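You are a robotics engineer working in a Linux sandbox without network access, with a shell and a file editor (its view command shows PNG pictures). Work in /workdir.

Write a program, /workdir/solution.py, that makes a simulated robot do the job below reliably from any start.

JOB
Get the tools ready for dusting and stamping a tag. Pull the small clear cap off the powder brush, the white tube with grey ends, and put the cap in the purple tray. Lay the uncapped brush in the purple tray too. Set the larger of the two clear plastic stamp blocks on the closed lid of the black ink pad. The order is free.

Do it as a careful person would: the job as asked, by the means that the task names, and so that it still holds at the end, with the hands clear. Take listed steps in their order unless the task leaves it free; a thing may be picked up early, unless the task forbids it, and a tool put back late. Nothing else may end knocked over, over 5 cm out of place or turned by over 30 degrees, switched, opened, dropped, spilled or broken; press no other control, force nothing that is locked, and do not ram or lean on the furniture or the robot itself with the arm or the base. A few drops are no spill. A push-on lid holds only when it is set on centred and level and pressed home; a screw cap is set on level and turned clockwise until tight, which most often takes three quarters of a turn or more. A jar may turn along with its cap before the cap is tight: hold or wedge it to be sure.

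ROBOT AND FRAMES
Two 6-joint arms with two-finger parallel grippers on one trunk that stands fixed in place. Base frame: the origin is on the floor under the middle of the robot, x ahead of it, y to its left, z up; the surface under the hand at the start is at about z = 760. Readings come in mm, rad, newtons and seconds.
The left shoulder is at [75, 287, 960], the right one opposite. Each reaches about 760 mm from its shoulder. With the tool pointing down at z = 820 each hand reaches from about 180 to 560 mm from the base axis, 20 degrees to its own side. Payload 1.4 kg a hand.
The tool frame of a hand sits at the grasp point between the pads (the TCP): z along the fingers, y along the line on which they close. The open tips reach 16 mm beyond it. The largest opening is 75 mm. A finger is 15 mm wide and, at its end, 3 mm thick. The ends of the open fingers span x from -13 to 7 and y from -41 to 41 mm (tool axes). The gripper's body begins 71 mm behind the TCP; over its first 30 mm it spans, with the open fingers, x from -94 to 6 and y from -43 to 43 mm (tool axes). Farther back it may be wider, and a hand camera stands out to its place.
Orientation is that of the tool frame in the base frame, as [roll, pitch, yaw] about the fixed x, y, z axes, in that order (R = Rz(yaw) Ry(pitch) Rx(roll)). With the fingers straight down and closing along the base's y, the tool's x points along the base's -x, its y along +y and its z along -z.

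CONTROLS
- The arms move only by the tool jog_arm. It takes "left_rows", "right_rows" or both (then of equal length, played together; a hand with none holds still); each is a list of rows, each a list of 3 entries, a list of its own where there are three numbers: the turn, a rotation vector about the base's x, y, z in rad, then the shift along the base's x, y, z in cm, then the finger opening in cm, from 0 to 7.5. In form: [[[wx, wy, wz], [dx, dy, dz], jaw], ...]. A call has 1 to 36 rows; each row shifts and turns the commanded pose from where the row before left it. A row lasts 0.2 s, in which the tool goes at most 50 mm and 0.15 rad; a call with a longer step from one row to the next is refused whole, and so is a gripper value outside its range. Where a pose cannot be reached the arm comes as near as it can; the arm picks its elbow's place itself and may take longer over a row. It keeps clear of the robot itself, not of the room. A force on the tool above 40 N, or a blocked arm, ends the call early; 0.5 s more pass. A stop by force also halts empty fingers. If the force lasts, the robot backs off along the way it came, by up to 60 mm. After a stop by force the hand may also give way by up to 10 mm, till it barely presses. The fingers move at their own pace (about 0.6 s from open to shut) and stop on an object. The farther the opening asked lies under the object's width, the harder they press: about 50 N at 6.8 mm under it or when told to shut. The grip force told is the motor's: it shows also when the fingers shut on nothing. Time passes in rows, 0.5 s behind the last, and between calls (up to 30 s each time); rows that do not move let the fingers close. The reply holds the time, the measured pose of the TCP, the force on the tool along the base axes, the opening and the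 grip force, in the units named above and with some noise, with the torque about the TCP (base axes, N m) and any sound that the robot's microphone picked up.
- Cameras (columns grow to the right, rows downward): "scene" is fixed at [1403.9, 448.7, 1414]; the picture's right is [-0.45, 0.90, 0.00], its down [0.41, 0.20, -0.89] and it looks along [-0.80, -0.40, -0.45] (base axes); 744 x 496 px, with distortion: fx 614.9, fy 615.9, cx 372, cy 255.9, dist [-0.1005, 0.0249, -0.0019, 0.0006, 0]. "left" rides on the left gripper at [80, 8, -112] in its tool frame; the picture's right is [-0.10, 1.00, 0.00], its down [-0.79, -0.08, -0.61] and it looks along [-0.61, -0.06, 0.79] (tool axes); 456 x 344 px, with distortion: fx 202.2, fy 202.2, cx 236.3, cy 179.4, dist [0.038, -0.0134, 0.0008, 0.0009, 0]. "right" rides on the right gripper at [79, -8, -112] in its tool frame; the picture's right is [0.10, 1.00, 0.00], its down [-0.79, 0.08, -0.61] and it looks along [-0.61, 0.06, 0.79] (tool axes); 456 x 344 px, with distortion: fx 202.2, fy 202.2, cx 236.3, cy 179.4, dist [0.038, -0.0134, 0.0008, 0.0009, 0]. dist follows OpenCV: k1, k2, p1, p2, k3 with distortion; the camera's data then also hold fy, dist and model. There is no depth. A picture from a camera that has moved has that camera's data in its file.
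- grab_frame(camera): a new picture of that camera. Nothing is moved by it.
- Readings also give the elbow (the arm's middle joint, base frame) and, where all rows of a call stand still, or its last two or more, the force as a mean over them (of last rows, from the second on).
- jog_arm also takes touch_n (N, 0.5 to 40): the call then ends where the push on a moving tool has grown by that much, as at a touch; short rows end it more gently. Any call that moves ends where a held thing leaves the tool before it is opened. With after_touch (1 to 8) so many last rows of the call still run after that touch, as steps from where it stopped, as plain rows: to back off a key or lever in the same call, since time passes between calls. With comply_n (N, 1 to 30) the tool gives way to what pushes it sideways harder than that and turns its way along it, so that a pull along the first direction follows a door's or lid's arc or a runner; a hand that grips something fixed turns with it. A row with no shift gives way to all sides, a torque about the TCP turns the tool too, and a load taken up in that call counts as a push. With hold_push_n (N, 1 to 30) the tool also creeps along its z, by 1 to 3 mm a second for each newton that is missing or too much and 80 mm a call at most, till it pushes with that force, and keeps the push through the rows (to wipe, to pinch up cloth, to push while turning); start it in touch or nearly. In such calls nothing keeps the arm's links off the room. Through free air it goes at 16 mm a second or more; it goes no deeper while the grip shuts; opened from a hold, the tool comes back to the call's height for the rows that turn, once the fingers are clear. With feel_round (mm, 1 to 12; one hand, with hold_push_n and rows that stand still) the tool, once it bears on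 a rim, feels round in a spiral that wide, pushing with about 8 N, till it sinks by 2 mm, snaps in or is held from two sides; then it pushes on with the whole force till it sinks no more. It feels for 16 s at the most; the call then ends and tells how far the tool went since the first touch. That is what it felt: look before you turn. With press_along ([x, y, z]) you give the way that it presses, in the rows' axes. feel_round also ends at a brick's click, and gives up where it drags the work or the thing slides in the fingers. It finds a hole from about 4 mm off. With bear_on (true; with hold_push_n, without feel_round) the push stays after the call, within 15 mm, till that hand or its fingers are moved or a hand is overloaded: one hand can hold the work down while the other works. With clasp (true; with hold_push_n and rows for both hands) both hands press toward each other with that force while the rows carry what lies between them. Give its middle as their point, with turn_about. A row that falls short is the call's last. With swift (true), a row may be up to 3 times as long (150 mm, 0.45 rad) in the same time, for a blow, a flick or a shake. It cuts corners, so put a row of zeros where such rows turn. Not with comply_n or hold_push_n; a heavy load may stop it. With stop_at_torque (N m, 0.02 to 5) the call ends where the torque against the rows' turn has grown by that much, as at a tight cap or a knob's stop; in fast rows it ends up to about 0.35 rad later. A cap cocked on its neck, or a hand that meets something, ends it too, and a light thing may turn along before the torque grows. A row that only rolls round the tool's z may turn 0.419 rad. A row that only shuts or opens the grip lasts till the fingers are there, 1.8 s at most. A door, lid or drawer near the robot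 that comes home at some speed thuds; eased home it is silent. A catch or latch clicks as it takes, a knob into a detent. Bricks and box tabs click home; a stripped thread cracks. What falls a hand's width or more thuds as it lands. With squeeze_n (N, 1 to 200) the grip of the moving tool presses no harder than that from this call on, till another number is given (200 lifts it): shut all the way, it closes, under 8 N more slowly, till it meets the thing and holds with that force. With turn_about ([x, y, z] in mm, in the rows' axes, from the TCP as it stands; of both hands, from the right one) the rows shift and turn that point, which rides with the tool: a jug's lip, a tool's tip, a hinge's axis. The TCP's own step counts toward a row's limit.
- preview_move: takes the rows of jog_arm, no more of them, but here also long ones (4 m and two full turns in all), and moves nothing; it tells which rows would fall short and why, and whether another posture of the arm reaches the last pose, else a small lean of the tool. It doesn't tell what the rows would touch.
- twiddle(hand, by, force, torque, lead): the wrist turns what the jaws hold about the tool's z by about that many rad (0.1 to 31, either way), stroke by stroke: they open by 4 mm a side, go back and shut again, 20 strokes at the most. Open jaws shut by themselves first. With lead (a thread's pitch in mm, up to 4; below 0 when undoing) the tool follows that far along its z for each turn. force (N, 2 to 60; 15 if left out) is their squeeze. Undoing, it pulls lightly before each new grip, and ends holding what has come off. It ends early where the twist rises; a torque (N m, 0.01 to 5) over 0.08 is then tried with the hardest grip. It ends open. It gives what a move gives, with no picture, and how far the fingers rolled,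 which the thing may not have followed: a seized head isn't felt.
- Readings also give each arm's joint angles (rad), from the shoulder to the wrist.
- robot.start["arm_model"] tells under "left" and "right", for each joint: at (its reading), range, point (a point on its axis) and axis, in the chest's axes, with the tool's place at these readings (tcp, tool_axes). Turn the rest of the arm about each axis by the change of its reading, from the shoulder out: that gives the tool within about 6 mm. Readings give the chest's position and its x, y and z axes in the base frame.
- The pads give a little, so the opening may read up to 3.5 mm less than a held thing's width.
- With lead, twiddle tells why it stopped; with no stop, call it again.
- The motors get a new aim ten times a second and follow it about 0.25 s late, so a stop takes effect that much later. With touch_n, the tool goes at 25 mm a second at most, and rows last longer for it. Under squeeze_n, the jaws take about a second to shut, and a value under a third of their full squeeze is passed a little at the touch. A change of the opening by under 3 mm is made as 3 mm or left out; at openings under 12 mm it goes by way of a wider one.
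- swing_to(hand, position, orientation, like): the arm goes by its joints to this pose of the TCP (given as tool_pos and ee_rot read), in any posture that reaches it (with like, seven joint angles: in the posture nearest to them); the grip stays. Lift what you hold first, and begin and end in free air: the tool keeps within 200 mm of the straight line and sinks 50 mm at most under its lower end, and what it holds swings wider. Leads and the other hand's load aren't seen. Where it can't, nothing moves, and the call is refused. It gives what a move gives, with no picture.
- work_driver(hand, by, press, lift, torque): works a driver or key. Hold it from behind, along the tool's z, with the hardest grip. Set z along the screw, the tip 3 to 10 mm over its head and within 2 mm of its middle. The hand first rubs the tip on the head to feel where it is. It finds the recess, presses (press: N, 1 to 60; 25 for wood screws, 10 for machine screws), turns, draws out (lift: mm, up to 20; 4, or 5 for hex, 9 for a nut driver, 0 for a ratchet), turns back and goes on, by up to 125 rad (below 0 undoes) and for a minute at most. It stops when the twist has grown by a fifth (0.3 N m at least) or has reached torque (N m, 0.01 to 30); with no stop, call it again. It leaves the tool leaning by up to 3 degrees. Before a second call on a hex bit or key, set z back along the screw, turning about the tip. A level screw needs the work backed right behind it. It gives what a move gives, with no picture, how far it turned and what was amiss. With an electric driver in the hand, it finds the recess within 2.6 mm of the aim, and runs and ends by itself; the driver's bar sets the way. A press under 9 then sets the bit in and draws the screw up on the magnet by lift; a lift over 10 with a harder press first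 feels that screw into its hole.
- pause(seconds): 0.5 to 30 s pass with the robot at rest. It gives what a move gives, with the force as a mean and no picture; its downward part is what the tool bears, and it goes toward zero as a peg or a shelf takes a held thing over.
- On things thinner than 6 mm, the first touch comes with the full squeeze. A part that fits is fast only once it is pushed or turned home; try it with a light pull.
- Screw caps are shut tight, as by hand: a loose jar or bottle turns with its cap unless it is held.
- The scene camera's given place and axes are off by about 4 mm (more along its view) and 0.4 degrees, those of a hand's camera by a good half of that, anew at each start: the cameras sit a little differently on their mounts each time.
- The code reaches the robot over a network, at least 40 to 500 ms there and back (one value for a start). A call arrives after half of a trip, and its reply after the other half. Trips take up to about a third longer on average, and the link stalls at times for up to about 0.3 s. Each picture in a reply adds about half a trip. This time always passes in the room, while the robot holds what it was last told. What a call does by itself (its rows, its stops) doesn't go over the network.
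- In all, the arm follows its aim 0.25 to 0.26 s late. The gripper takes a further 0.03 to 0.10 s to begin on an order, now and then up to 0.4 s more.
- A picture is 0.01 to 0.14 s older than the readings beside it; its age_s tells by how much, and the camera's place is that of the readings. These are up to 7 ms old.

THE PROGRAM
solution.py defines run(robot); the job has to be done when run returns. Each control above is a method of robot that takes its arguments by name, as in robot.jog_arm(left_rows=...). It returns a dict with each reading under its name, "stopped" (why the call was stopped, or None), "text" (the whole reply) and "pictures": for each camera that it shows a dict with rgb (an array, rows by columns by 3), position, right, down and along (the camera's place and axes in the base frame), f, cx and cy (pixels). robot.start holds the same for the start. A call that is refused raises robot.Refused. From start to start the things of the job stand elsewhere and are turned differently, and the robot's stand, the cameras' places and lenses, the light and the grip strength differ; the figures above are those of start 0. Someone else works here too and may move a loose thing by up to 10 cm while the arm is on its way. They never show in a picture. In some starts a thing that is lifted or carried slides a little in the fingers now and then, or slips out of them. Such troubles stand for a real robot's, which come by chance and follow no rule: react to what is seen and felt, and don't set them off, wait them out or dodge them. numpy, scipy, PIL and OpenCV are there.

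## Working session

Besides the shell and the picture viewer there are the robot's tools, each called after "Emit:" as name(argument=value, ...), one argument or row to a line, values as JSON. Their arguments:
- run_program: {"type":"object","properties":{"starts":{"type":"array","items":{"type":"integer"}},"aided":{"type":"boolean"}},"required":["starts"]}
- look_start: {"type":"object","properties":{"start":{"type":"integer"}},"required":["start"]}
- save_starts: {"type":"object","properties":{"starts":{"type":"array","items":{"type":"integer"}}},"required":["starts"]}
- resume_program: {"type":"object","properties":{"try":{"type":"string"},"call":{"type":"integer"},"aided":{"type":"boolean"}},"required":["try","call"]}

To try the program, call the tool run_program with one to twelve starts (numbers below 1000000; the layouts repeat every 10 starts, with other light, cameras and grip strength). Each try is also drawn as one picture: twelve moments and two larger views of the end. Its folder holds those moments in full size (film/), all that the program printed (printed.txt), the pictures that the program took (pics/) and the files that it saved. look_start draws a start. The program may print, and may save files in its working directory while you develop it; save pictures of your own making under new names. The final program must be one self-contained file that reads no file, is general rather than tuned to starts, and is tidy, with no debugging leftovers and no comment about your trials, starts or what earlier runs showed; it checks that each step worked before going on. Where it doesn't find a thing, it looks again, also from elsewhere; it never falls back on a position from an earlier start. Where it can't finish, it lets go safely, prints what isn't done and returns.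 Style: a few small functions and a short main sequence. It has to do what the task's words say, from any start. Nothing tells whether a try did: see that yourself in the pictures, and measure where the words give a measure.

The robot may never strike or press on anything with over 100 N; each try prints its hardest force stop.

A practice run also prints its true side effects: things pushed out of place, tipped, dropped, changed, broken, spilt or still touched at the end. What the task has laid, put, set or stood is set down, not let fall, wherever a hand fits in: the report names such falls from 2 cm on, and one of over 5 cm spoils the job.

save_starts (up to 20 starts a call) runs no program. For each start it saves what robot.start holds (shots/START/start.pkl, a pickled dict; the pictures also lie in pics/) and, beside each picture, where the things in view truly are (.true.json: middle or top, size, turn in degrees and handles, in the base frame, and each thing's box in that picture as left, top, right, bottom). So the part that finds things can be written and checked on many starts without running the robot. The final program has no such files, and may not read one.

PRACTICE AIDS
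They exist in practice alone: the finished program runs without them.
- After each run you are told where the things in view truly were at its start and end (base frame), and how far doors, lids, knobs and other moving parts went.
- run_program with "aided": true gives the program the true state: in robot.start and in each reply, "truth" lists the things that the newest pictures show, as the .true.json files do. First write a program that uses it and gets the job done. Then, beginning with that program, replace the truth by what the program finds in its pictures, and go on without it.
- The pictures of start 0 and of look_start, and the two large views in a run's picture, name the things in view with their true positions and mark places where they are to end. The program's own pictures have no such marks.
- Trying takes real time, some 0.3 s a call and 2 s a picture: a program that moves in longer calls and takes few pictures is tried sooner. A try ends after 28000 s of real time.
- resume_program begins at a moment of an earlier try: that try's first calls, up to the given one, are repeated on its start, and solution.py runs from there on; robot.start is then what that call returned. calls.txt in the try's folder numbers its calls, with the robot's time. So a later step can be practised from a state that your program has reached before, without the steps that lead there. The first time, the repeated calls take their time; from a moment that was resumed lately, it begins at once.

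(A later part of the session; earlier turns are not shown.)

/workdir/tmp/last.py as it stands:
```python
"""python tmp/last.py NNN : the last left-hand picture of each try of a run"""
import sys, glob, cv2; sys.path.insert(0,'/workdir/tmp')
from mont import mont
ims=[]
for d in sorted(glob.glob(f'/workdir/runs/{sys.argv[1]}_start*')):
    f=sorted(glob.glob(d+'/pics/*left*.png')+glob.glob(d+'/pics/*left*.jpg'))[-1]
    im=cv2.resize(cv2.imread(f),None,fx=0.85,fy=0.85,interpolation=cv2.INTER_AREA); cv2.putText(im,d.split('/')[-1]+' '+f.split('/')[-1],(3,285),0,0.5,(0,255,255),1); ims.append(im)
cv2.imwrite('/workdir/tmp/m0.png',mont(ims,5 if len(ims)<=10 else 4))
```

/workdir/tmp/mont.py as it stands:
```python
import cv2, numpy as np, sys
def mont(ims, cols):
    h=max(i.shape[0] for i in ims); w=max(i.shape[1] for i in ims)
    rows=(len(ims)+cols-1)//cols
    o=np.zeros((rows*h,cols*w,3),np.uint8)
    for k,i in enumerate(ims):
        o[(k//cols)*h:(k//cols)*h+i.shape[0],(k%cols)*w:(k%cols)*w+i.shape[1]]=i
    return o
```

View /workdir/tmp/m0.png

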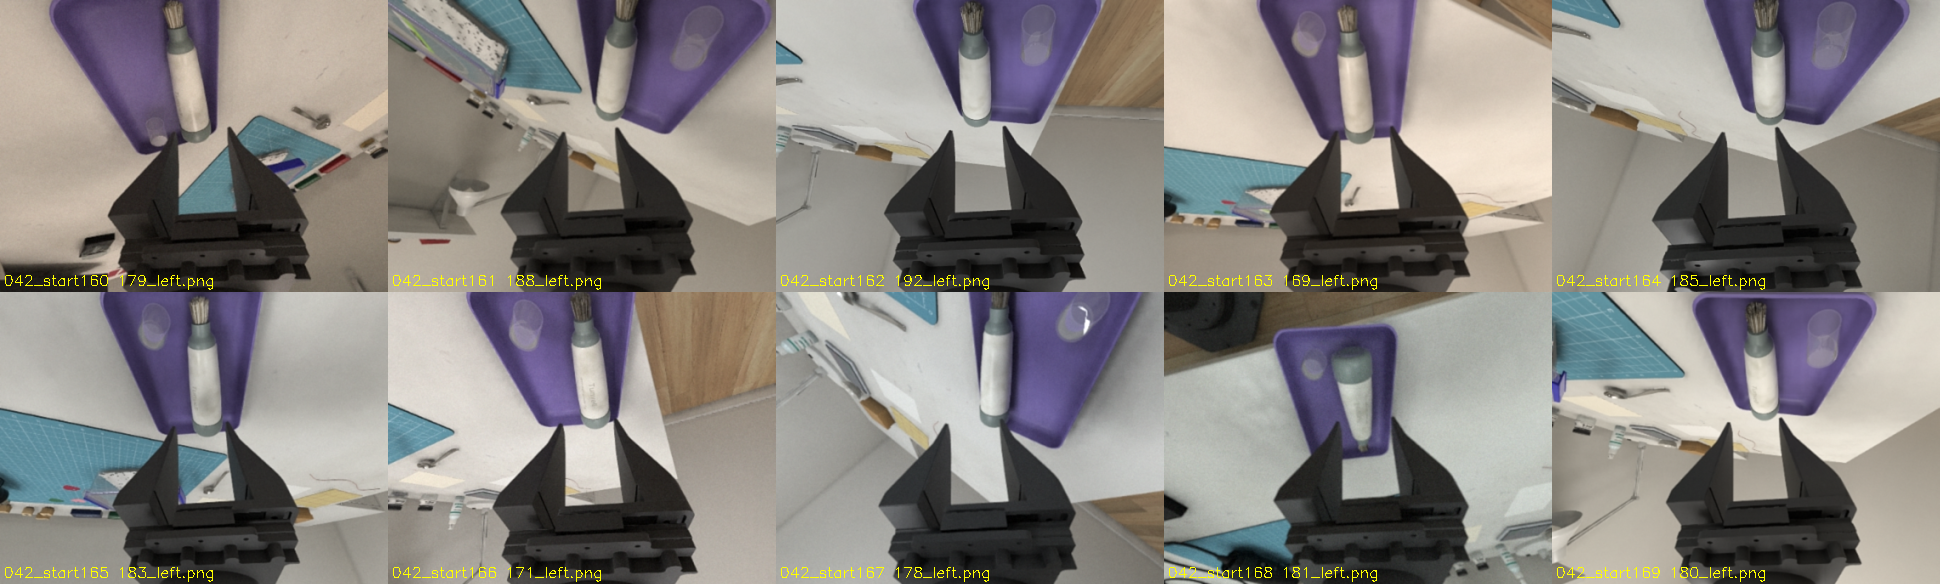

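Emit:
run_program(
  starts=[170,171,172,173,174,175,176,177,178,179],
)

```text
start 170: the program ran to its end; ended at 240 s after 160 calls; force stops 0; side effects: none; picture: runs/043_start170/film.png
truly, at the start (base frame, mm): anti-static powder brush middle [472.0, -137.0, 776.0], turned -143.0 degrees; powder tray top [607.0, 162.0, 763.0], turned 84.0 degrees; large clear stamp middle [394.0, -18.0, 766.0], turned 178.0 degrees; ink pad lid middle [290.0, -191.0, 772.0], turned -135.0 degrees; watermark ink pad middle [290.0, -191.0, 767.0], turned -135.0 degrees; brush cap middle [494.0, -187.0, 774.0], turned -143.0 degrees; heat tool switch middle [531.0, -357.0, 792.0], turned to -0.0 degrees (shut 0.0, open -22.0); heat tool middle [539.0, -397.0, 792.0], turned -35.0 degrees; powder tray middle [607.0, 162.0, 770.0], turned 84.0 degrees; cross-lock tweezers middle [507.0, -493.0, 770.0], turned -51.0 degrees; tweezer arm middle [489.0, -485.0, 768.0], turned to -0.0 degrees (shut 0.0, open 4.0); wire stand middle [593.0, -435.0, 773.0], turned to -0.0 degrees (shut 0.0, open 62.0); right powder box latch middle [712.0, -239.0, 811.0], turned to -0.0 degrees (shut 0.0, open 100.0)
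truly, at the end (base frame, mm): anti-static powder brush middle [629.0, 160.0, 779.0], turned 158.0 degrees; powder tray top [607.0, 161.0, 763.0], turned 84.0 degrees; large clear stamp middle [288.0, -189.0, 784.0], turned -176.0 degrees; ink pad lid middle [290.0, -191.0, 772.0], turned -135.0 degrees; watermark ink pad middle [290.0, -191.0, 767.0], turned -135.0 degrees; heat tool switch middle [531.0, -357.0, 792.0], turned to -0.0 degrees (shut 0.0, open -22.0); heat tool middle [539.0, -397.0, 792.0], turned -35.0 degrees; tweezer arm middle [489.0, -485.0, 768.0], turned to -0.0 degrees (shut 0.0, open 4.0); cross-lock tweezers middle [507.0, -493.0, 770.0], turned -51.0 degrees; gel pen middle [162.0, -621.0, 764.0], turned -137.0 degrees; heat tool cord middle [399.0, -616.0, 768.0]; wire stand middle [593.0, -435.0, 773.0], turned to -0.0 degrees (shut 0.0, open 62.0); gel pen middle [226.0, -704.0, 764.0], turned -128.0 degrees; card strip middle [35.0, -672.0, 760.0], turned -132.0 degrees; card strip middle [81.0, -718.0, 760.0], turned -137.0 degrees; powder tray middle [607.0, 161.0, 770.0], turned 84.0 degrees
truly, parts that move: heat tool switch turns from 0 (shut) to -22 (open) degrees: -0 at the start, -0 to -0 on the way, -0 at the end; tweezer arm turns from 0 (shut) to 4 (open) degrees: -0 at the start, -0 to -0 on the way, -0 at the end; wire stand turns from 0 (shut) to 62 (open) degrees: -0 at the start, -0 to -0 on the way, -0 at the end; right powder box latch turns from 0 (shut) to 100 (open) degrees: -0 at the start, -0 to -0 on the way, -0 at the end; left powder box latch turns from 0 (shut) to 100 (open) degrees: -0 at the start, -0 to -0 on the way, -0 at the end

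start 171: the program ran to its end; ended at 223 s after 150 calls; force stops 0; side effects: none; picture: runs/043_start171/film.png
truly, at the start (base frame, mm): anti-static powder brush middle [542.0, -137.0, 776.0], turned -143.0 degrees; powder tray top [682.0, 103.0, 763.0], turned 21.0 degrees; large clear stamp middle [257.0, -128.0, 766.0], turned -96.0 degrees; ink pad lid middle [361.0, -191.0, 772.0], turned -135.0 degrees; gel pen middle [233.0, -621.0, 764.0], turned -137.0 degrees; gel pen middle [296.0, -704.0, 764.0], turned -128.0 degrees; card strip middle [106.0, -672.0, 760.0], turned -132.0 degrees; card strip middle [152.0, -718.0, 760.0], turned -137.0 degrees; heat tool cord middle [470.0, -616.0, 768.0]; watermark ink pad middle [361.0, -191.0, 767.0], turned -135.0 degrees; tweezer arm middle [560.0, -485.0, 768.0], turned to -0.0 degrees (shut 0.0, open 4.0); cross-lock tweezers middle [577.0, -493.0, 770.0], turned -51.0 degrees; punch lever middle [318.0, -855.0, 818.0], turned to -0.0 degrees (shut 0.0, open 18.0); circle punch middle [317.0, -854.0, 785.0], turned 135.0 degrees; heat tool middle [610.0, -397.0, 792.0], turned -35.0 degrees; powder tray middle [682.0, 103.0, 770.0], turned 21.0 degrees
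truly, at the end (base frame, mm): anti-static powder brush middle [692.0, 87.0, 779.0], turned 134.0 degrees; powder tray top [688.0, 104.0, 763.0], turned 21.0 degrees; large clear stamp middle [361.0, -191.0, 784.0], turned -103.0 degrees; ink pad lid middle [360.0, -191.0, 772.0], turned -135.0 degrees; watermark ink pad middle [360.0, -191.0, 767.0], turned -135.0 degrees; gel pen middle [233.0, -621.0, 764.0], turned -137.0 degrees; heat tool cord middle [470.0, -616.0, 768.0]; tweezer arm middle [560.0, -485.0, 768.0], turned to -0.0 degrees (shut 0.0, open 4.0); cross-lock tweezers middle [577.0, -493.0, 770.0], turned -51.0 degrees; heat tool middle [610.0, -397.0, 792.0], turned -35.0 degrees; heat tool switch middle [602.0, -357.0, 792.0], turned to -0.0 degrees (shut 0.0, open -22.0); gel pen middle [296.0, -704.0, 764.0], turned -128.0 degrees; card strip middle [106.0, -672.0, 760.0], turned -132.0 degrees; card strip middle [152.0, -718.0, 760.0], turned -137.0 degrees; wire stand middle [663.0, -435.0, 773.0], turned to -0.0 degrees (shut 0.0, open 62.0)
truly, parts that move: tweezer arm turns from 0 (shut) to 4 (open) degrees: -0 at the start, -0 to -0 on the way, -0 at the end; punch lever turns from 0 (shut) to 18 (open) degrees: -0 at the start, -0 to -0 on the way, -0 at the end; heat tool switch turns from 0 (shut) to -22 (open) degrees: -0 at the start, -0 to -0 on the way, -0 at the end; wire stand turns from 0 (shut) to 62 (open) degrees: -0 at the start, -0 to -0 on the way, -0 at the end; right powder box latch turns from 0 (shut) to 100 (open) degrees: -0 at the start, -0 to -0 on the way, -0 at the end; left powder box latch turns from 0 (shut) to 100 (open) degrees: -0 at the start, -0 to -0 on the way, -0 at the end

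start 172: the program ran to its end; ended at 241 s after 152 calls; force stops 0; side effects: none; picture: runs/043_start172/film.png
truly, at the start (base frame, mm): anti-static powder brush middle [542.0, -137.0, 776.0], turned -143.0 degrees; powder tray top [636.0, 232.0, 763.0], turned 42.0 degrees; large clear stamp middle [397.0, -76.0, 766.0], turned 100.0 degrees; ink pad lid middle [361.0, -191.0, 772.0], turned -135.0 degrees; gel pen middle [233.0, -621.0, 764.0], turned -137.0 degrees; gel pen middle [296.0, -705.0, 764.0], turned -128.0 degrees; heat tool cord middle [470.0, -616.0, 768.0]; card strip middle [106.0, -672.0, 760.0], turned -132.0 degrees; card strip middle [152.0, -718.0, 760.0], turned -137.0 degrees; watermark ink pad middle [361.0, -191.0, 767.0], turned -135.0 degrees; tweezer arm middle [560.0, -485.0, 768.0], turned to -0.0 degrees (shut 0.0, open 4.0); cross-lock tweezers middle [577.0, -493.0, 770.0], turned -51.0 degrees; heat tool middle [610.0, -397.0, 792.0], turned -35.0 degrees; heat tool switch middle [602.0, -357.0, 792.0], turned to -0.0 degrees (shut 0.0, open -22.0); powder tray middle [636.0, 232.0, 770.0], turned 42.0 degrees; punch lever middle [318.0, -855.0, 818.0], turned to -0.0 degrees (shut 0.0, open 18.0)
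truly, at the end (base frame, mm): anti-static powder brush middle [644.0, 223.0, 779.0], turned 157.0 degrees; powder tray top [637.0, 236.0, 763.0], turned 42.0 degrees; large clear stamp middle [358.0, -188.0, 784.0], turned 103.0 degrees; ink pad lid middle [360.0, -189.0, 772.0], turned -135.0 degrees; watermark ink pad middle [360.0, -189.0, 767.0], turned -135.0 degrees; gel pen middle [233.0, -621.0, 764.0], turned -137.0 degrees; tweezer arm middle [560.0, -485.0, 768.0], turned to -0.0 degrees (shut 0.0, open 4.0); heat tool cord middle [470.0, -616.0, 768.0]; cross-lock tweezers middle [577.0, -493.0, 770.0], turned -51.0 degrees; heat tool middle [610.0, -397.0, 792.0], turned -35.0 degrees; heat tool switch middle [602.0, -357.0, 792.0], turned to -0.0 degrees (shut 0.0, open -22.0); gel pen middle [296.0, -705.0, 764.0], turned -128.0 degrees; card strip middle [106.0, -672.0, 760.0], turned -132.0 degrees; brush cap middle [582.0, 221.0, 778.0], turned -40.0 degrees; card strip middle [152.0, -718.0, 760.0], turned -137.0 degrees; wire stand middle [663.0, -435.0, 773.0], turned to -0.0 degrees (shut 0.0, open 62.0)
truly, parts that move: tweezer arm turns from 0 (shut) to 4 (open) degrees: -0 at the start, -0 to -0 on the way, -0 at the end; heat tool switch turns from 0 (shut) to -22 (open) degrees: -0 at the start, -0 to -0 on the way, -0 at the end; punch lever turns from 0 (shut) to 18 (open) degrees: -0 at the start, -0 to -0 on the way, -0 at the end; wire stand turns from 0 (shut) to 62 (open) degrees: -0 at the start, -0 to -0 on the way, -0 at the end; right powder box latch turns from 0 (shut) to 100 (open) degrees: -0 at the start, -0 to -0 on the way, -0 at the end; left powder box latch turns from 0 (shut) to 100 (open) degrees: -0 at the start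, -0 to -0 on the way, -0 at the end

start 173: the program ran to its end; ended at 218 s after 156 calls; force stops 0; side effects: none; picture: runs/043_start173/film.png
truly, at the start (base frame, mm): anti-static powder brush middle [472.0, -137.0, 776.0], turned -143.0 degrees; powder tray top [532.0, 168.0, 763.0], turned -21.0 degrees; large clear stamp middle [369.0, 47.0, 766.0], turned -142.0 degrees; ink pad lid middle [290.0, -191.0, 772.0], turned -135.0 degrees; watermark ink pad middle [290.0, -191.0, 767.0], turned -135.0 degrees; brush cap middle [494.0, -187.0, 774.0], turned -143.0 degrees; heat tool switch middle [531.0, -357.0, 792.0], turned to -0.0 degrees (shut 0.0, open -22.0); heat tool middle [539.0, -397.0, 792.0], turned -35.0 degrees; powder tray middle [532.0, 168.0, 770.0], turned -21.0 degrees; cross-lock tweezers middle [507.0, -493.0, 770.0], turned -51.0 degrees; tweezer arm middle [489.0, -485.0, 768.0], turned to -0.0 degrees (shut 0.0, open 4.0)
truly, at the end (base frame, mm): anti-static powder brush middle [542.0, 194.0, 779.0], turned 78.0 degrees; powder tray top [532.0, 168.0, 763.0], turned -21.0 degrees; large clear stamp middle [292.0, -186.0, 784.0], turned -149.0 degrees; ink pad lid middle [293.0, -186.0, 772.0], turned -135.0 degrees; watermark ink pad middle [293.0, -186.0, 767.0], turned -135.0 degrees; tweezer arm middle [489.0, -485.0, 768.0], turned to -0.0 degrees (shut 0.0, open 4.0); heat tool middle [539.0, -397.0, 792.0], turned -35.0 degrees; heat tool switch middle [531.0, -357.0, 792.0], turned to -0.0 degrees (shut 0.0, open -22.0); cross-lock tweezers middle [507.0, -493.0, 770.0], turned -51.0 degrees; gel pen middle [162.0, -621.0, 764.0], turned -137.0 degrees; heat tool cord middle [399.0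, -616.0, 768.0]; brush cap middle [475.0, 166.0, 778.0], turned -83.0 degrees; wire stand middle [593.0, -435.0, 773.0], turned to -0.0 degrees (shut 0.0, open 62.0); gel pen middle [226.0, -704.0, 764.0], turned -128.0 degrees; powder tray middle [532.0, 168.0, 770.0], turned -21.0 degrees; card strip middle [35.0, -672.0, 760.0], turned -132.0 degrees
truly, parts that move: heat tool switch turns from 0 (shut) to -22 (open) degrees: -0 at the start, -0 to -0 on the way, -0 at the end; tweezer arm turns from 0 (shut) to 4 (open) degrees: -0 at the start, -0 to -0 on the way, -0 at the end; wire stand turns from 0 (shut) to 62 (open) degrees: -0 at the start, -0 to -0 on the way, -0 at the end; left powder box latch turns from 0 (shut) to 100 (open) degrees: -0 at the start, -0 to -0 on the way, -0 at the end; right powder box latch turns from 0 (shut) to 100 (open) degrees: -0 at the start, -0 to -0 on the way, -0 at the end

start 174: the program ran to its end; ended at 230 s after 152 calls; force stops 0; side effects: none; picture: runs/043_start174/film.png
truly, at the start (base frame, mm): anti-static powder brush middle [542.0, -66.0, 776.0], turned -143.0 degrees; powder tray top [662.0, 228.0, 763.0], turned 59.0 degrees; large clear stamp middle [392.0, 82.0, 766.0], turned 131.0 degrees; ink pad lid middle [361.0, -120.0, 772.0], turned -135.0 degrees; gel pen middle [233.0, -550.0, 764.0], turned -137.0 degrees; gel pen middle [296.0, -634.0, 764.0], turned -128.0 degrees; heat tool cord middle [470.0, -545.0, 768.0]; watermark ink pad middle [361.0, -120.0, 767.0], turned -135.0 degrees; card strip middle [106.0, -601.0, 760.0], turned -132.0 degrees; card strip middle [152.0, -647.0, 760.0], turned -137.0 degrees; tweezer arm middle [560.0, -414.0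, 768.0], turned to -0.0 degrees (shut 0.0, open 4.0); cross-lock tweezers middle [577.0, -422.0, 770.0], turned -51.0 degrees; punch lever middle [318.0, -785.0, 818.0], turned to -0.0 degrees (shut 0.0, open 18.0); heat tool middle [610.0, -326.0, 792.0], turned -35.0 degrees; brush cap middle [565.0, -116.0, 774.0], turned -143.0 degrees; heat tool switch middle [602.0, -286.0, 792.0], turned to -0.0 degrees (shut 0.0, open -22.0)
truly, at the end (base frame, mm): anti-static powder brush middle [686.0, 214.0, 779.0], turned -40.0 degrees; powder tray top [664.0, 230.0, 763.0], turned 59.0 degrees; large clear stamp middle [361.0, -119.0, 784.0], turned 131.0 degrees; ink pad lid middle [363.0, -122.0, 772.0], turned -135.0 degrees; gel pen middle [233.0, -550.0, 764.0], turned -137.0 degrees; heat tool cord middle [470.0, -545.0, 768.0]; gel pen middle [296.0, -634.0, 764.0], turned -128.0 degrees; watermark ink pad middle [363.0, -122.0, 767.0], turned -135.0 degrees; card strip middle [106.0, -601.0, 760.0], turned -132.0 degrees; tweezer arm middle [560.0, -414.0, 768.0], turned to -0.0 degrees (shut 0.0, open 4.0); cross-lock tweezers middle [577.0, -422.0, 770.0], turned -51.0 degrees; card strip middle [152.0, -647.0, 760.0], turned -137.0 degrees; heat tool middle [610.0, -326.0, 792.0], turned -35.0 degrees; heat tool switch middle [602.0, -286.0, 792.0], turned to -0.0 degrees (shut 0.0, open -22.0); brush cap middle [612.0, 202.0, 778.0], turned -33.0 degrees; wire stand middle [663.0, -364.0, 773.0], turned to -0.0 degrees (shut 0.0, open 62.0)
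truly, parts that move: tweezer arm turns from 0 (shut) to 4 (open) degrees: -0 at the start, -0 to -0 on the way, -0 at the end; punch lever turns from 0 (shut) to 18 (open) degrees: -0 at the start, -0 to -0 on the way, -0 at the end; heat tool switch turns from 0 (shut) to -22 (open) degrees: -0 at the start, -0 to -0 on the way, -0 at the end; wire stand turns from 0 (shut) to 62 (open) degrees: -0 at the start, -0 to -0 on the way, -0 at the end; right powder box latch turns from 0 (shut) to 100 (open) degrees: -0 at the start, -0 to -0 on the way, -0 at the end; left powder box latch turns from 0 (shut) to 100 (open) degrees: -0 at the start, -0 to -0 on the way, -0 at the end

start 175: the program ran to its end; ended at 238 s after 154 calls; force stops 0; side effects: none; picture: runs/043_start175/film.png
truly, at the start (base frame, mm): anti-static powder brush middle [472.0, -66.0, 776.0], turned -143.0 degrees; powder tray top [540.0, 130.0, 763.0], turned 162.0 degrees; large clear stamp middle [267.0, 26.0, 766.0], turned -31.0 degrees; ink pad lid middle [290.0, -120.0, 772.0], turned -135.0 degrees; gel pen middle [162.0, -550.0, 764.0], turned -137.0 degrees; heat tool cord middle [399.0, -545.0, 768.0]; gel pen middle [226.0, -634.0, 764.0], turned -128.0 degrees; powder tray middle [540.0, 130.0, 770.0], turned 162.0 degrees; tweezer arm middle [489.0, -414.0, 768.0], turned to -0.0 degrees (shut 0.0, open 4.0); cross-lock tweezers middle [507.0, -422.0, 770.0], turned -51.0 degrees; card strip middle [81.0, -647.0, 760.0], turned -137.0 degrees; card strip middle [35.0, -601.0, 760.0], turned -132.0 degrees; heat tool middle [539.0, -326.0, 792.0], turned -35.0 degrees; heat tool switch middle [531.0, -286.0, 792.0], turned to -0.0 degrees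 (shut 0.0, open -22.0); circle punch middle [247.0, -784.0, 785.0], turned 135.0 degrees; watermark ink pad middle [290.0, -120.0, 767.0], turned -135.0 degrees
truly, at the end (base frame, mm): anti-static powder brush middle [544.0, 149.0, 779.0], turned 174.0 degrees; powder tray top [540.0, 130.0, 763.0], turned 162.0 degrees; large clear stamp middle [294.0, -121.0, 784.0], turned -32.0 degrees; ink pad lid middle [292.0, -122.0, 772.0], turned -136.0 degrees; gel pen middle [162.0, -550.0, 764.0], turned -137.0 degrees; heat tool cord middle [399.0, -545.0, 768.0]; tweezer arm middle [489.0, -414.0, 768.0], turned to -0.0 degrees (shut 0.0, open 4.0); cross-lock tweezers middle [507.0, -422.0, 770.0], turned -51.0 degrees; heat tool middle [539.0, -326.0, 792.0], turned -35.0 degrees; watermark ink pad middle [292.0, -122.0, 767.0], turned -136.0 degrees; heat tool switch middle [531.0, -286.0, 792.0], turned to -0.0 degrees (shut 0.0, open -22.0); gel pen middle [226.0, -634.0, 764.0], turned -128.0 degrees; wire stand middle [593.0, -364.0, 773.0], turned to -0.0 degrees (shut 0.0, open 62.0); card strip middle [35.0, -601.0, 760.0], turned -132.0 degrees; brush cap middle [486.0, 130.0, 778.0], turned -96.0 degrees; card strip middle [81.0, -647.0, 760.0], turned -137.0 degrees
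truly, parts that move: tweezer arm turns from 0 (shut) to 4 (open) degrees: -0 at the start, -0 to -0 on the way, -0 at the end; heat tool switch turns from 0 (shut) to -22 (open) degrees: -0 at the start, -0 to -0 on the way, -0 at the end; wire stand turns from 0 (shut) to 62 (open) degrees: -0 at the start, -0 to -0 on the way, -0 at the end; right powder box latch turns from 0 (shut) to 100 (open) degrees: -0 at the start, -0 to -0 on the way, -0 at the end; left powder box latch turns from 0 (shut) to 100 (open) degrees: -0 at the start, -0 to -0 on the way, -0 at the end

start 176: the program ran to its end; ended at 267 s after 204 calls; force stops 0; side effects: none; picture: runs/043_start176/film.png
truly, at the start (base frame, mm): anti-static powder brush middle [507.0, -102.0, 776.0], turned -143.0 degrees; powder tray top [589.0, 244.0, 763.0], turned -159.0 degrees; large clear stamp middle [366.0, 47.0, 766.0], turned 91.0 degrees; ink pad lid middle [325.0, -156.0, 772.0], turned -135.0 degrees; watermark ink pad middle [325.0, -156.0, 767.0], turned -135.0 degrees; brush cap middle [529.0, -152.0, 774.0], turned -143.0 degrees; powder tray middle [589.0, 244.0, 770.0], turned -159.0 degrees; heat tool switch middle [566.0, -322.0, 792.0], turned to -0.0 degrees (shut 0.0, open -22.0); heat tool middle [575.0, -362.0, 792.0], turned -35.0 degrees
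truly, at the end (base frame, mm): anti-static powder brush middle [579.0, 245.0, 779.0], turned -79.0 degrees; powder tray top [587.0, 243.0, 763.0], turned -159.0 degrees; large clear stamp middle [319.0, -155.0, 784.0], turned 85.0 degrees; ink pad lid middle [326.0, -152.0, 772.0], turned -135.0 degrees; gel pen middle [197.0, -585.0, 764.0], turned -137.0 degrees; watermark ink pad middle [326.0, -152.0, 767.0], turned -135.0 degrees; heat tool cord middle [434.0, -581.0, 768.0]; tweezer arm middle [525.0, -450.0, 768.0], turned to -0.0 degrees (shut 0.0, open 4.0); cross-lock tweezers middle [542.0, -458.0, 770.0], turned -51.0 degrees; heat tool middle [575.0, -362.0, 792.0], turned -35.0 degrees; heat tool switch middle [566.0, -322.0, 792.0], turned to -0.0 degrees (shut 0.0, open -22.0); gel pen middle [261.0, -669.0, 764.0], turned -128.0 degrees; brush cap middle [546.0, 195.0, 778.0], turned -39.0 degrees; card strip middle [71.0, -636.0, 760.0], turned -132.0 degrees; card strip middle [117.0, -682.0, 760.0], turned -137.0 degrees; powder tray middle [587.0, 243.0, 770.0], turned -159.0 degrees
truly, parts that move: heat tool switch turns from 0 (shut) to -22 (open) degrees: -0 at the start, -0 to -0 on the way, -0 at the end; tweezer arm turns from 0 (shut) to 4 (open) degrees: -0 at the start, -0 to -0 on the way, -0 at the end; left powder box latch turns from 0 (shut) to 100 (open) degrees: -0 at the start, -0 to -0 on the way, -0 at the end; wire stand turns from 0 (shut) to 62 (open) degrees: -0 at the start, -0 to -0 on the way, -0 at the end; right powder box latch turns from 0 (shut) to 100 (open) degrees: -0 at the start, -0 to -0 on the way, -0 at the end
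Setback while trying to set the large stamp on the ink pad: the right hand stopped in row 4 (right hand): the held thing left the tool; the commanded pose is now the measured one

start 177: the program ran to its end; ended at 288 s after 159 calls; force stops 0; side effects: none; picture: runs/043_start177/film.png
truly, at the start (base frame, mm): anti-static powder brush middle [507.0, -173.0, 776.0], turned -143.0 degrees; powder tray top [655.0, 92.0, 763.0], turned -116.0 degrees; large clear stamp middle [237.0, -139.0, 766.0], turned 121.0 degrees; ink pad lid middle [325.0, -226.0, 772.0], turned -135.0 degrees; watermark ink pad middle [325.0, -226.0, 767.0], turned -135.0 degrees; brush cap middle [529.0, -222.0, 774.0], turned -143.0 degrees; heat tool switch middle [566.0, -392.0, 792.0], turned to -0.0 degrees (shut 0.0, open -22.0); heat tool middle [575.0, -432.0, 792.0], turned -35.0 degrees; cross-lock tweezers middle [542.0, -528.0, 770.0], turned -51.0 degrees; tweezer arm middle [525.0, -520.0, 768.0], turned to -0.0 degrees (shut 0.0, open 4.0); right powder box latch middle [747.0, -274.0, 811.0], turned to -0.0 degrees (shut 0.0, open 100.0); powder tray middle [655.0, 92.0, 770.0], turned -116.0 degrees; wire stand middle [628.0, -470.0, 773.0], turned to -0.0 degrees (shut 0.0, open 62.0); craft mat middle [707.0, -354.0, 761.0], turned -135.0 degrees
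truly, at the end (base frame, mm): anti-static powder brush middle [689.0, 73.0, 779.0], turned -30.0 degrees; powder tray top [662.0, 90.0, 763.0], turned -116.0 degrees; large clear stamp middle [324.0, -229.0, 784.0], turned 122.0 degrees; ink pad lid middle [325.0, -226.0, 772.0], turned -135.0 degrees; watermark ink pad middle [325.0, -226.0, 767.0], turned -135.0 degrees; heat tool switch middle [566.0, -392.0, 792.0], turned to -0.0 degrees (shut 0.0, open -22.0); heat tool middle [575.0, -432.0, 792.0], turned -35.0 degrees; gel pen middle [197.0, -656.0, 764.0], turned -137.0 degrees; tweezer arm middle [525.0, -520.0, 768.0], turned to -0.0 degrees (shut 0.0, open 4.0); cross-lock tweezers middle [542.0, -528.0, 770.0], turned -51.0 degrees; heat tool cord middle [434.0, -651.0, 768.0]; gel pen middle [261.0, -740.0, 764.0], turned -128.0 degrees; wire stand middle [628.0, -470.0, 773.0], turned to -0.0 degrees (shut 0.0, open 62.0); card strip middle [71.0, -707.0, 760.0], turned -132.0 degrees; card strip middle [117.0, -753.0, 760.0], turned -137.0 degrees
truly, parts that move: heat tool switch turns from 0 (shut) to -22 (open) degrees: -0 at the start, -0 to -0 on the way, -0 at the end; tweezer arm turns from 0 (shut) to 4 (open) degrees: -0 at the start, -0 to -0 on the way, -0 at the end; right powder box latch turns from 0 (shut) to 100 (open) degrees: -0 at the start, -0 to -0 on the way, -0 at the end; wire stand turns from 0 (shut) to 62 (open) degrees: -0 at the start, -0 to -0 on the way, -0 at the end; left powder box latch turns from 0 (shut) to 100 (open) degrees: -0 at the start, -0 to -0 on the way, -0 at the end

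start 178: the program ran to its end; ended at 257 s after 151 calls; force stops 0; side effects: none; picture: runs/043_start178/film.png
truly, at the start (base frame, mm): anti-static powder brush middle [507.0, -102.0, 776.0], turned -143.0 degrees; powder tray top [517.0, 173.0, 763.0], turned 125.0 degrees; large clear stamp middle [254.0, -90.0, 766.0], turned -107.0 degrees; ink pad lid middle [325.0, -155.0, 772.0], turned -135.0 degrees; gel pen middle [197.0, -585.0, 764.0], turned -137.0 degrees; heat tool cord middle [434.0, -581.0, 768.0]; gel pen middle [261.0, -669.0, 764.0], turned -128.0 degrees; powder tray middle [517.0, 173.0, 770.0], turned 125.0 degrees; card strip middle [71.0, -636.0, 760.0], turned -132.0 degrees; tweezer arm middle [525.0, -450.0, 768.0], turned to -0.0 degrees (shut 0.0, open 4.0); card strip middle [117.0, -682.0, 760.0], turned -137.0 degrees; cross-lock tweezers middle [542.0, -458.0, 770.0], turned -51.0 degrees; heat tool middle [575.0, -362.0, 792.0], turned -35.0 degrees; watermark ink pad middle [325.0, -155.0, 767.0], turned -135.0 degrees; heat tool switch middle [566.0, -321.0, 792.0], turned to -0.0 degrees (shut 0.0, open -22.0); circle punch middle [282.0, -819.0, 785.0], turned 135.0 degrees
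truly, at the end (base frame, mm): anti-static powder brush middle [533.0, 180.0, 779.0], turned 53.0 degrees; powder tray top [517.0, 173.0, 763.0], turned 125.0 degrees; large clear stamp middle [325.0, -154.0, 784.0], turned -104.0 degrees; ink pad lid middle [325.0, -155.0, 772.0], turned -135.0 degrees; gel pen middle [197.0, -585.0, 764.0], turned -137.0 degrees; watermark ink pad middle [325.0, -155.0, 767.0], turned -135.0 degrees; brush cap middle [469.0, 201.0, 778.0], turned -62.0 degrees; heat tool cord middle [434.0, -581.0, 768.0]; tweezer arm middle [525.0, -450.0, 768.0], turned to -0.0 degrees (shut 0.0, open 4.0); cross-lock tweezers middle [542.0, -458.0, 770.0], turned -51.0 degrees; heat tool middle [575.0, -362.0, 792.0], turned -35.0 degrees; heat tool switch middle [566.0, -321.0, 792.0], turned to -0.0 degrees (shut 0.0, open -22.0); gel pen middle [261.0, -669.0, 764.0], turned -128.0 degrees; powder tray middle [517.0, 173.0, 770.0], turned 125.0 degrees; card strip middle [71.0, -636.0, 760.0], turned -132.0 degrees; card strip middle [117.0, -682.0, 760.0], turned -137.0 degrees
truly, parts that move: tweezer arm turns from 0 (shut) to 4 (open) degrees: -0 at the start, -0 to -0 on the way, -0 at the end; heat tool switch turns from 0 (shut) to -22 (open) degrees: -0 at the start, -0 to -0 on the way, -0 at the end; wire stand turns from 0 (shut) to 62 (open) degrees: -0 at the start, -0 to -0 on the way, -0 at the end; right powder box latch turns from 0 (shut) to 100 (open) degrees: -0 at the start, -0 to -0 on the way, -0 at the end; left powder box latch turns from 0 (shut) to 100 (open) degrees: -0 at the start, -0 to -0 on the way, -0 at the end

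start 179: the program ran to its end; ended at 232 s after 144 calls; force stops 0; side effects: none; picture: runs/043_start179/film.png
truly, at the start (base frame, mm): anti-static powder brush middle [472.0, -137.0, 776.0], turned -143.0 degrees; powder tray top [626.0, 128.0, 763.0], turned -145.0 degrees; large clear stamp middle [386.0, 28.0, 766.0], turned 72.0 degrees; ink pad lid middle [290.0, -191.0, 772.0], turned -135.0 degrees; gel pen middle [162.0, -621.0, 764.0], turned -137.0 degrees; heat tool cord middle [399.0, -616.0, 768.0]; gel pen middle [226.0, -704.0, 764.0], turned -128.0 degrees; tweezer arm middle [489.0, -485.0, 768.0], turned to -0.0 degrees (shut 0.0, open 4.0); cross-lock tweezers middle [507.0, -493.0, 770.0], turned -51.0 degrees; heat tool middle [539.0, -397.0, 792.0], turned -35.0 degrees; card strip middle [35.0, -672.0, 760.0], turned -132.0 degrees; heat tool switch middle [531.0, -357.0, 792.0], turned to -0.0 degrees (shut 0.0, open -22.0); card strip middle [81.0, -718.0, 760.0], turned -137.0 degrees; watermark ink pad middle [290.0, -191.0, 767.0], turned -135.0 degrees; wire stand middle [593.0, -435.0, 773.0], turned to -0.0 degrees (shut 0.0, open 62.0); powder tray middle [626.0, 128.0, 770.0], turned -145.0 degrees
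truly, at the end (base frame, mm): anti-static powder brush middle [634.0, 118.0, 779.0], turned 134.0 degrees; powder tray top [628.0, 131.0, 763.0], turned -145.0 degrees; large clear stamp middle [284.0, -191.0, 784.0], turned 77.0 degrees; ink pad lid middle [290.0, -191.0, 772.0], turned -135.0 degrees; watermark ink pad middle [290.0, -191.0, 767.0], turned -135.0 degrees; tweezer arm middle [489.0, -485.0, 768.0], turned to -0.0 degrees (shut 0.0, open 4.0); heat tool middle [539.0, -397.0, 792.0], turned -35.0 degrees; cross-lock tweezers middle [507.0, -493.0, 770.0], turned -51.0 degrees; heat tool switch middle [531.0, -357.0, 792.0], turned to -0.0 degrees (shut 0.0, open -22.0); gel pen middle [162.0, -621.0, 764.0], turned -137.0 degrees; heat tool cord middle [399.0, -616.0, 768.0]; wire stand middle [593.0, -435.0, 773.0], turned to -0.0 degrees (shut 0.0, open 62.0); gel pen middle [226.0, -704.0, 764.0], turned -128.0 degrees; card strip middle [35.0, -672.0, 760.0], turned -132.0 degrees; card strip middle [81.0, -718.0, 760.0], turned -137.0 degrees; brush cap middle [569.0, 129.0, 778.0], turned -45.0 degrees
truly, parts that move: tweezer arm turns from 0 (shut) to 4 (open) degrees: -0 at the start, -0 to -0 on the way, -0 at the end; heat tool switch turns from 0 (shut) to -22 (open) degrees: -0 at the start, -0 to -0 on the way, -0 at the end; wire stand turns from 0 (shut) to 62 (open) degrees: -0 at the start, -0 to -0 on the way, -0 at the end; left powder box latch turns from 0 (shut) to 100 (open) degrees: -0 at the start, -0 to -0 on the way, -0 at the end; right powder box latch turns from 0 (shut) to 100 (open) degrees: -0 at the start, -0 to -0 on the way, -0 at the end
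```

```bash
cd /workdir && OMP_NUM_THREADS=1 python tmp/last.py 043; md5sum solution.py tmp/final_v11.py runs/043_start179/solution.py; grep -l "NOT DONE" runs/04[23]_*/printed.txt
```

```text
ad0832cb4364f11c15ed3cf973af6591  solution.py
ad0832cb4364f11c15ed3cf973af6591  tmp/final_v11.py
ad0832cb4364f11c15ed3cf973af6591  runs/043_start179/solution.py
```

View /workdir/tmp/m0.png

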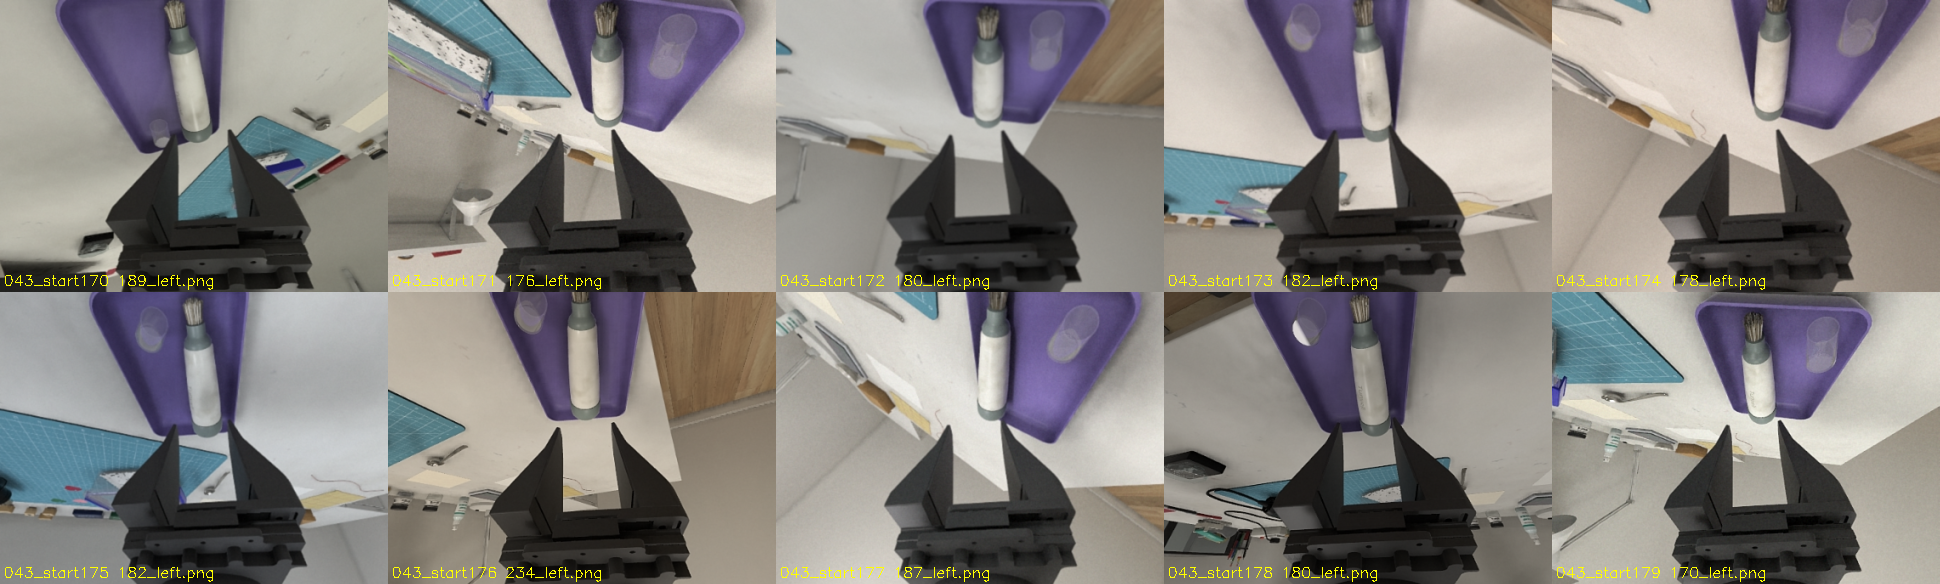

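View /workdir/runs/043_start176/film.png

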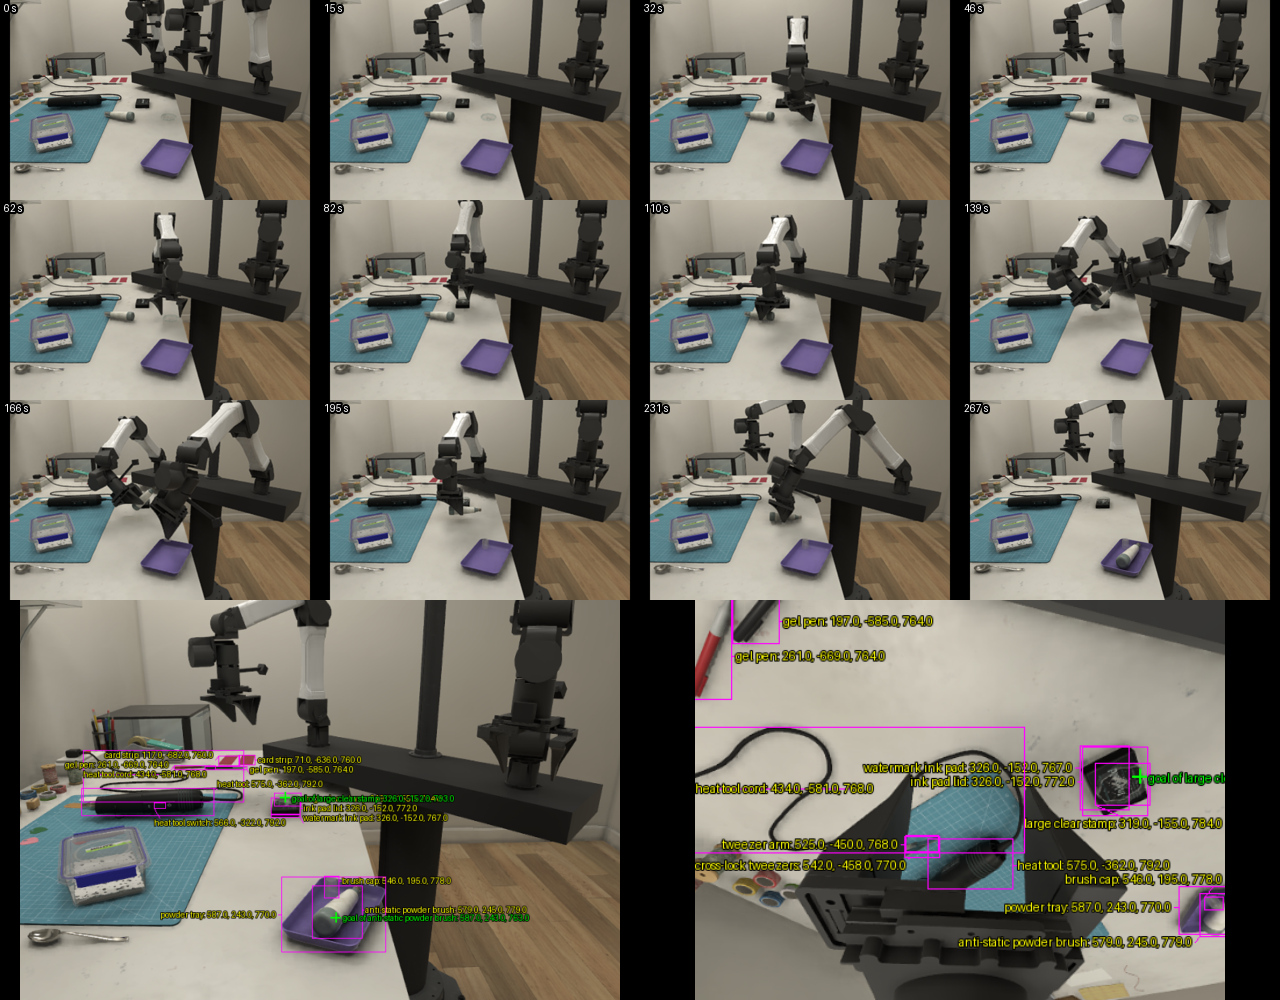

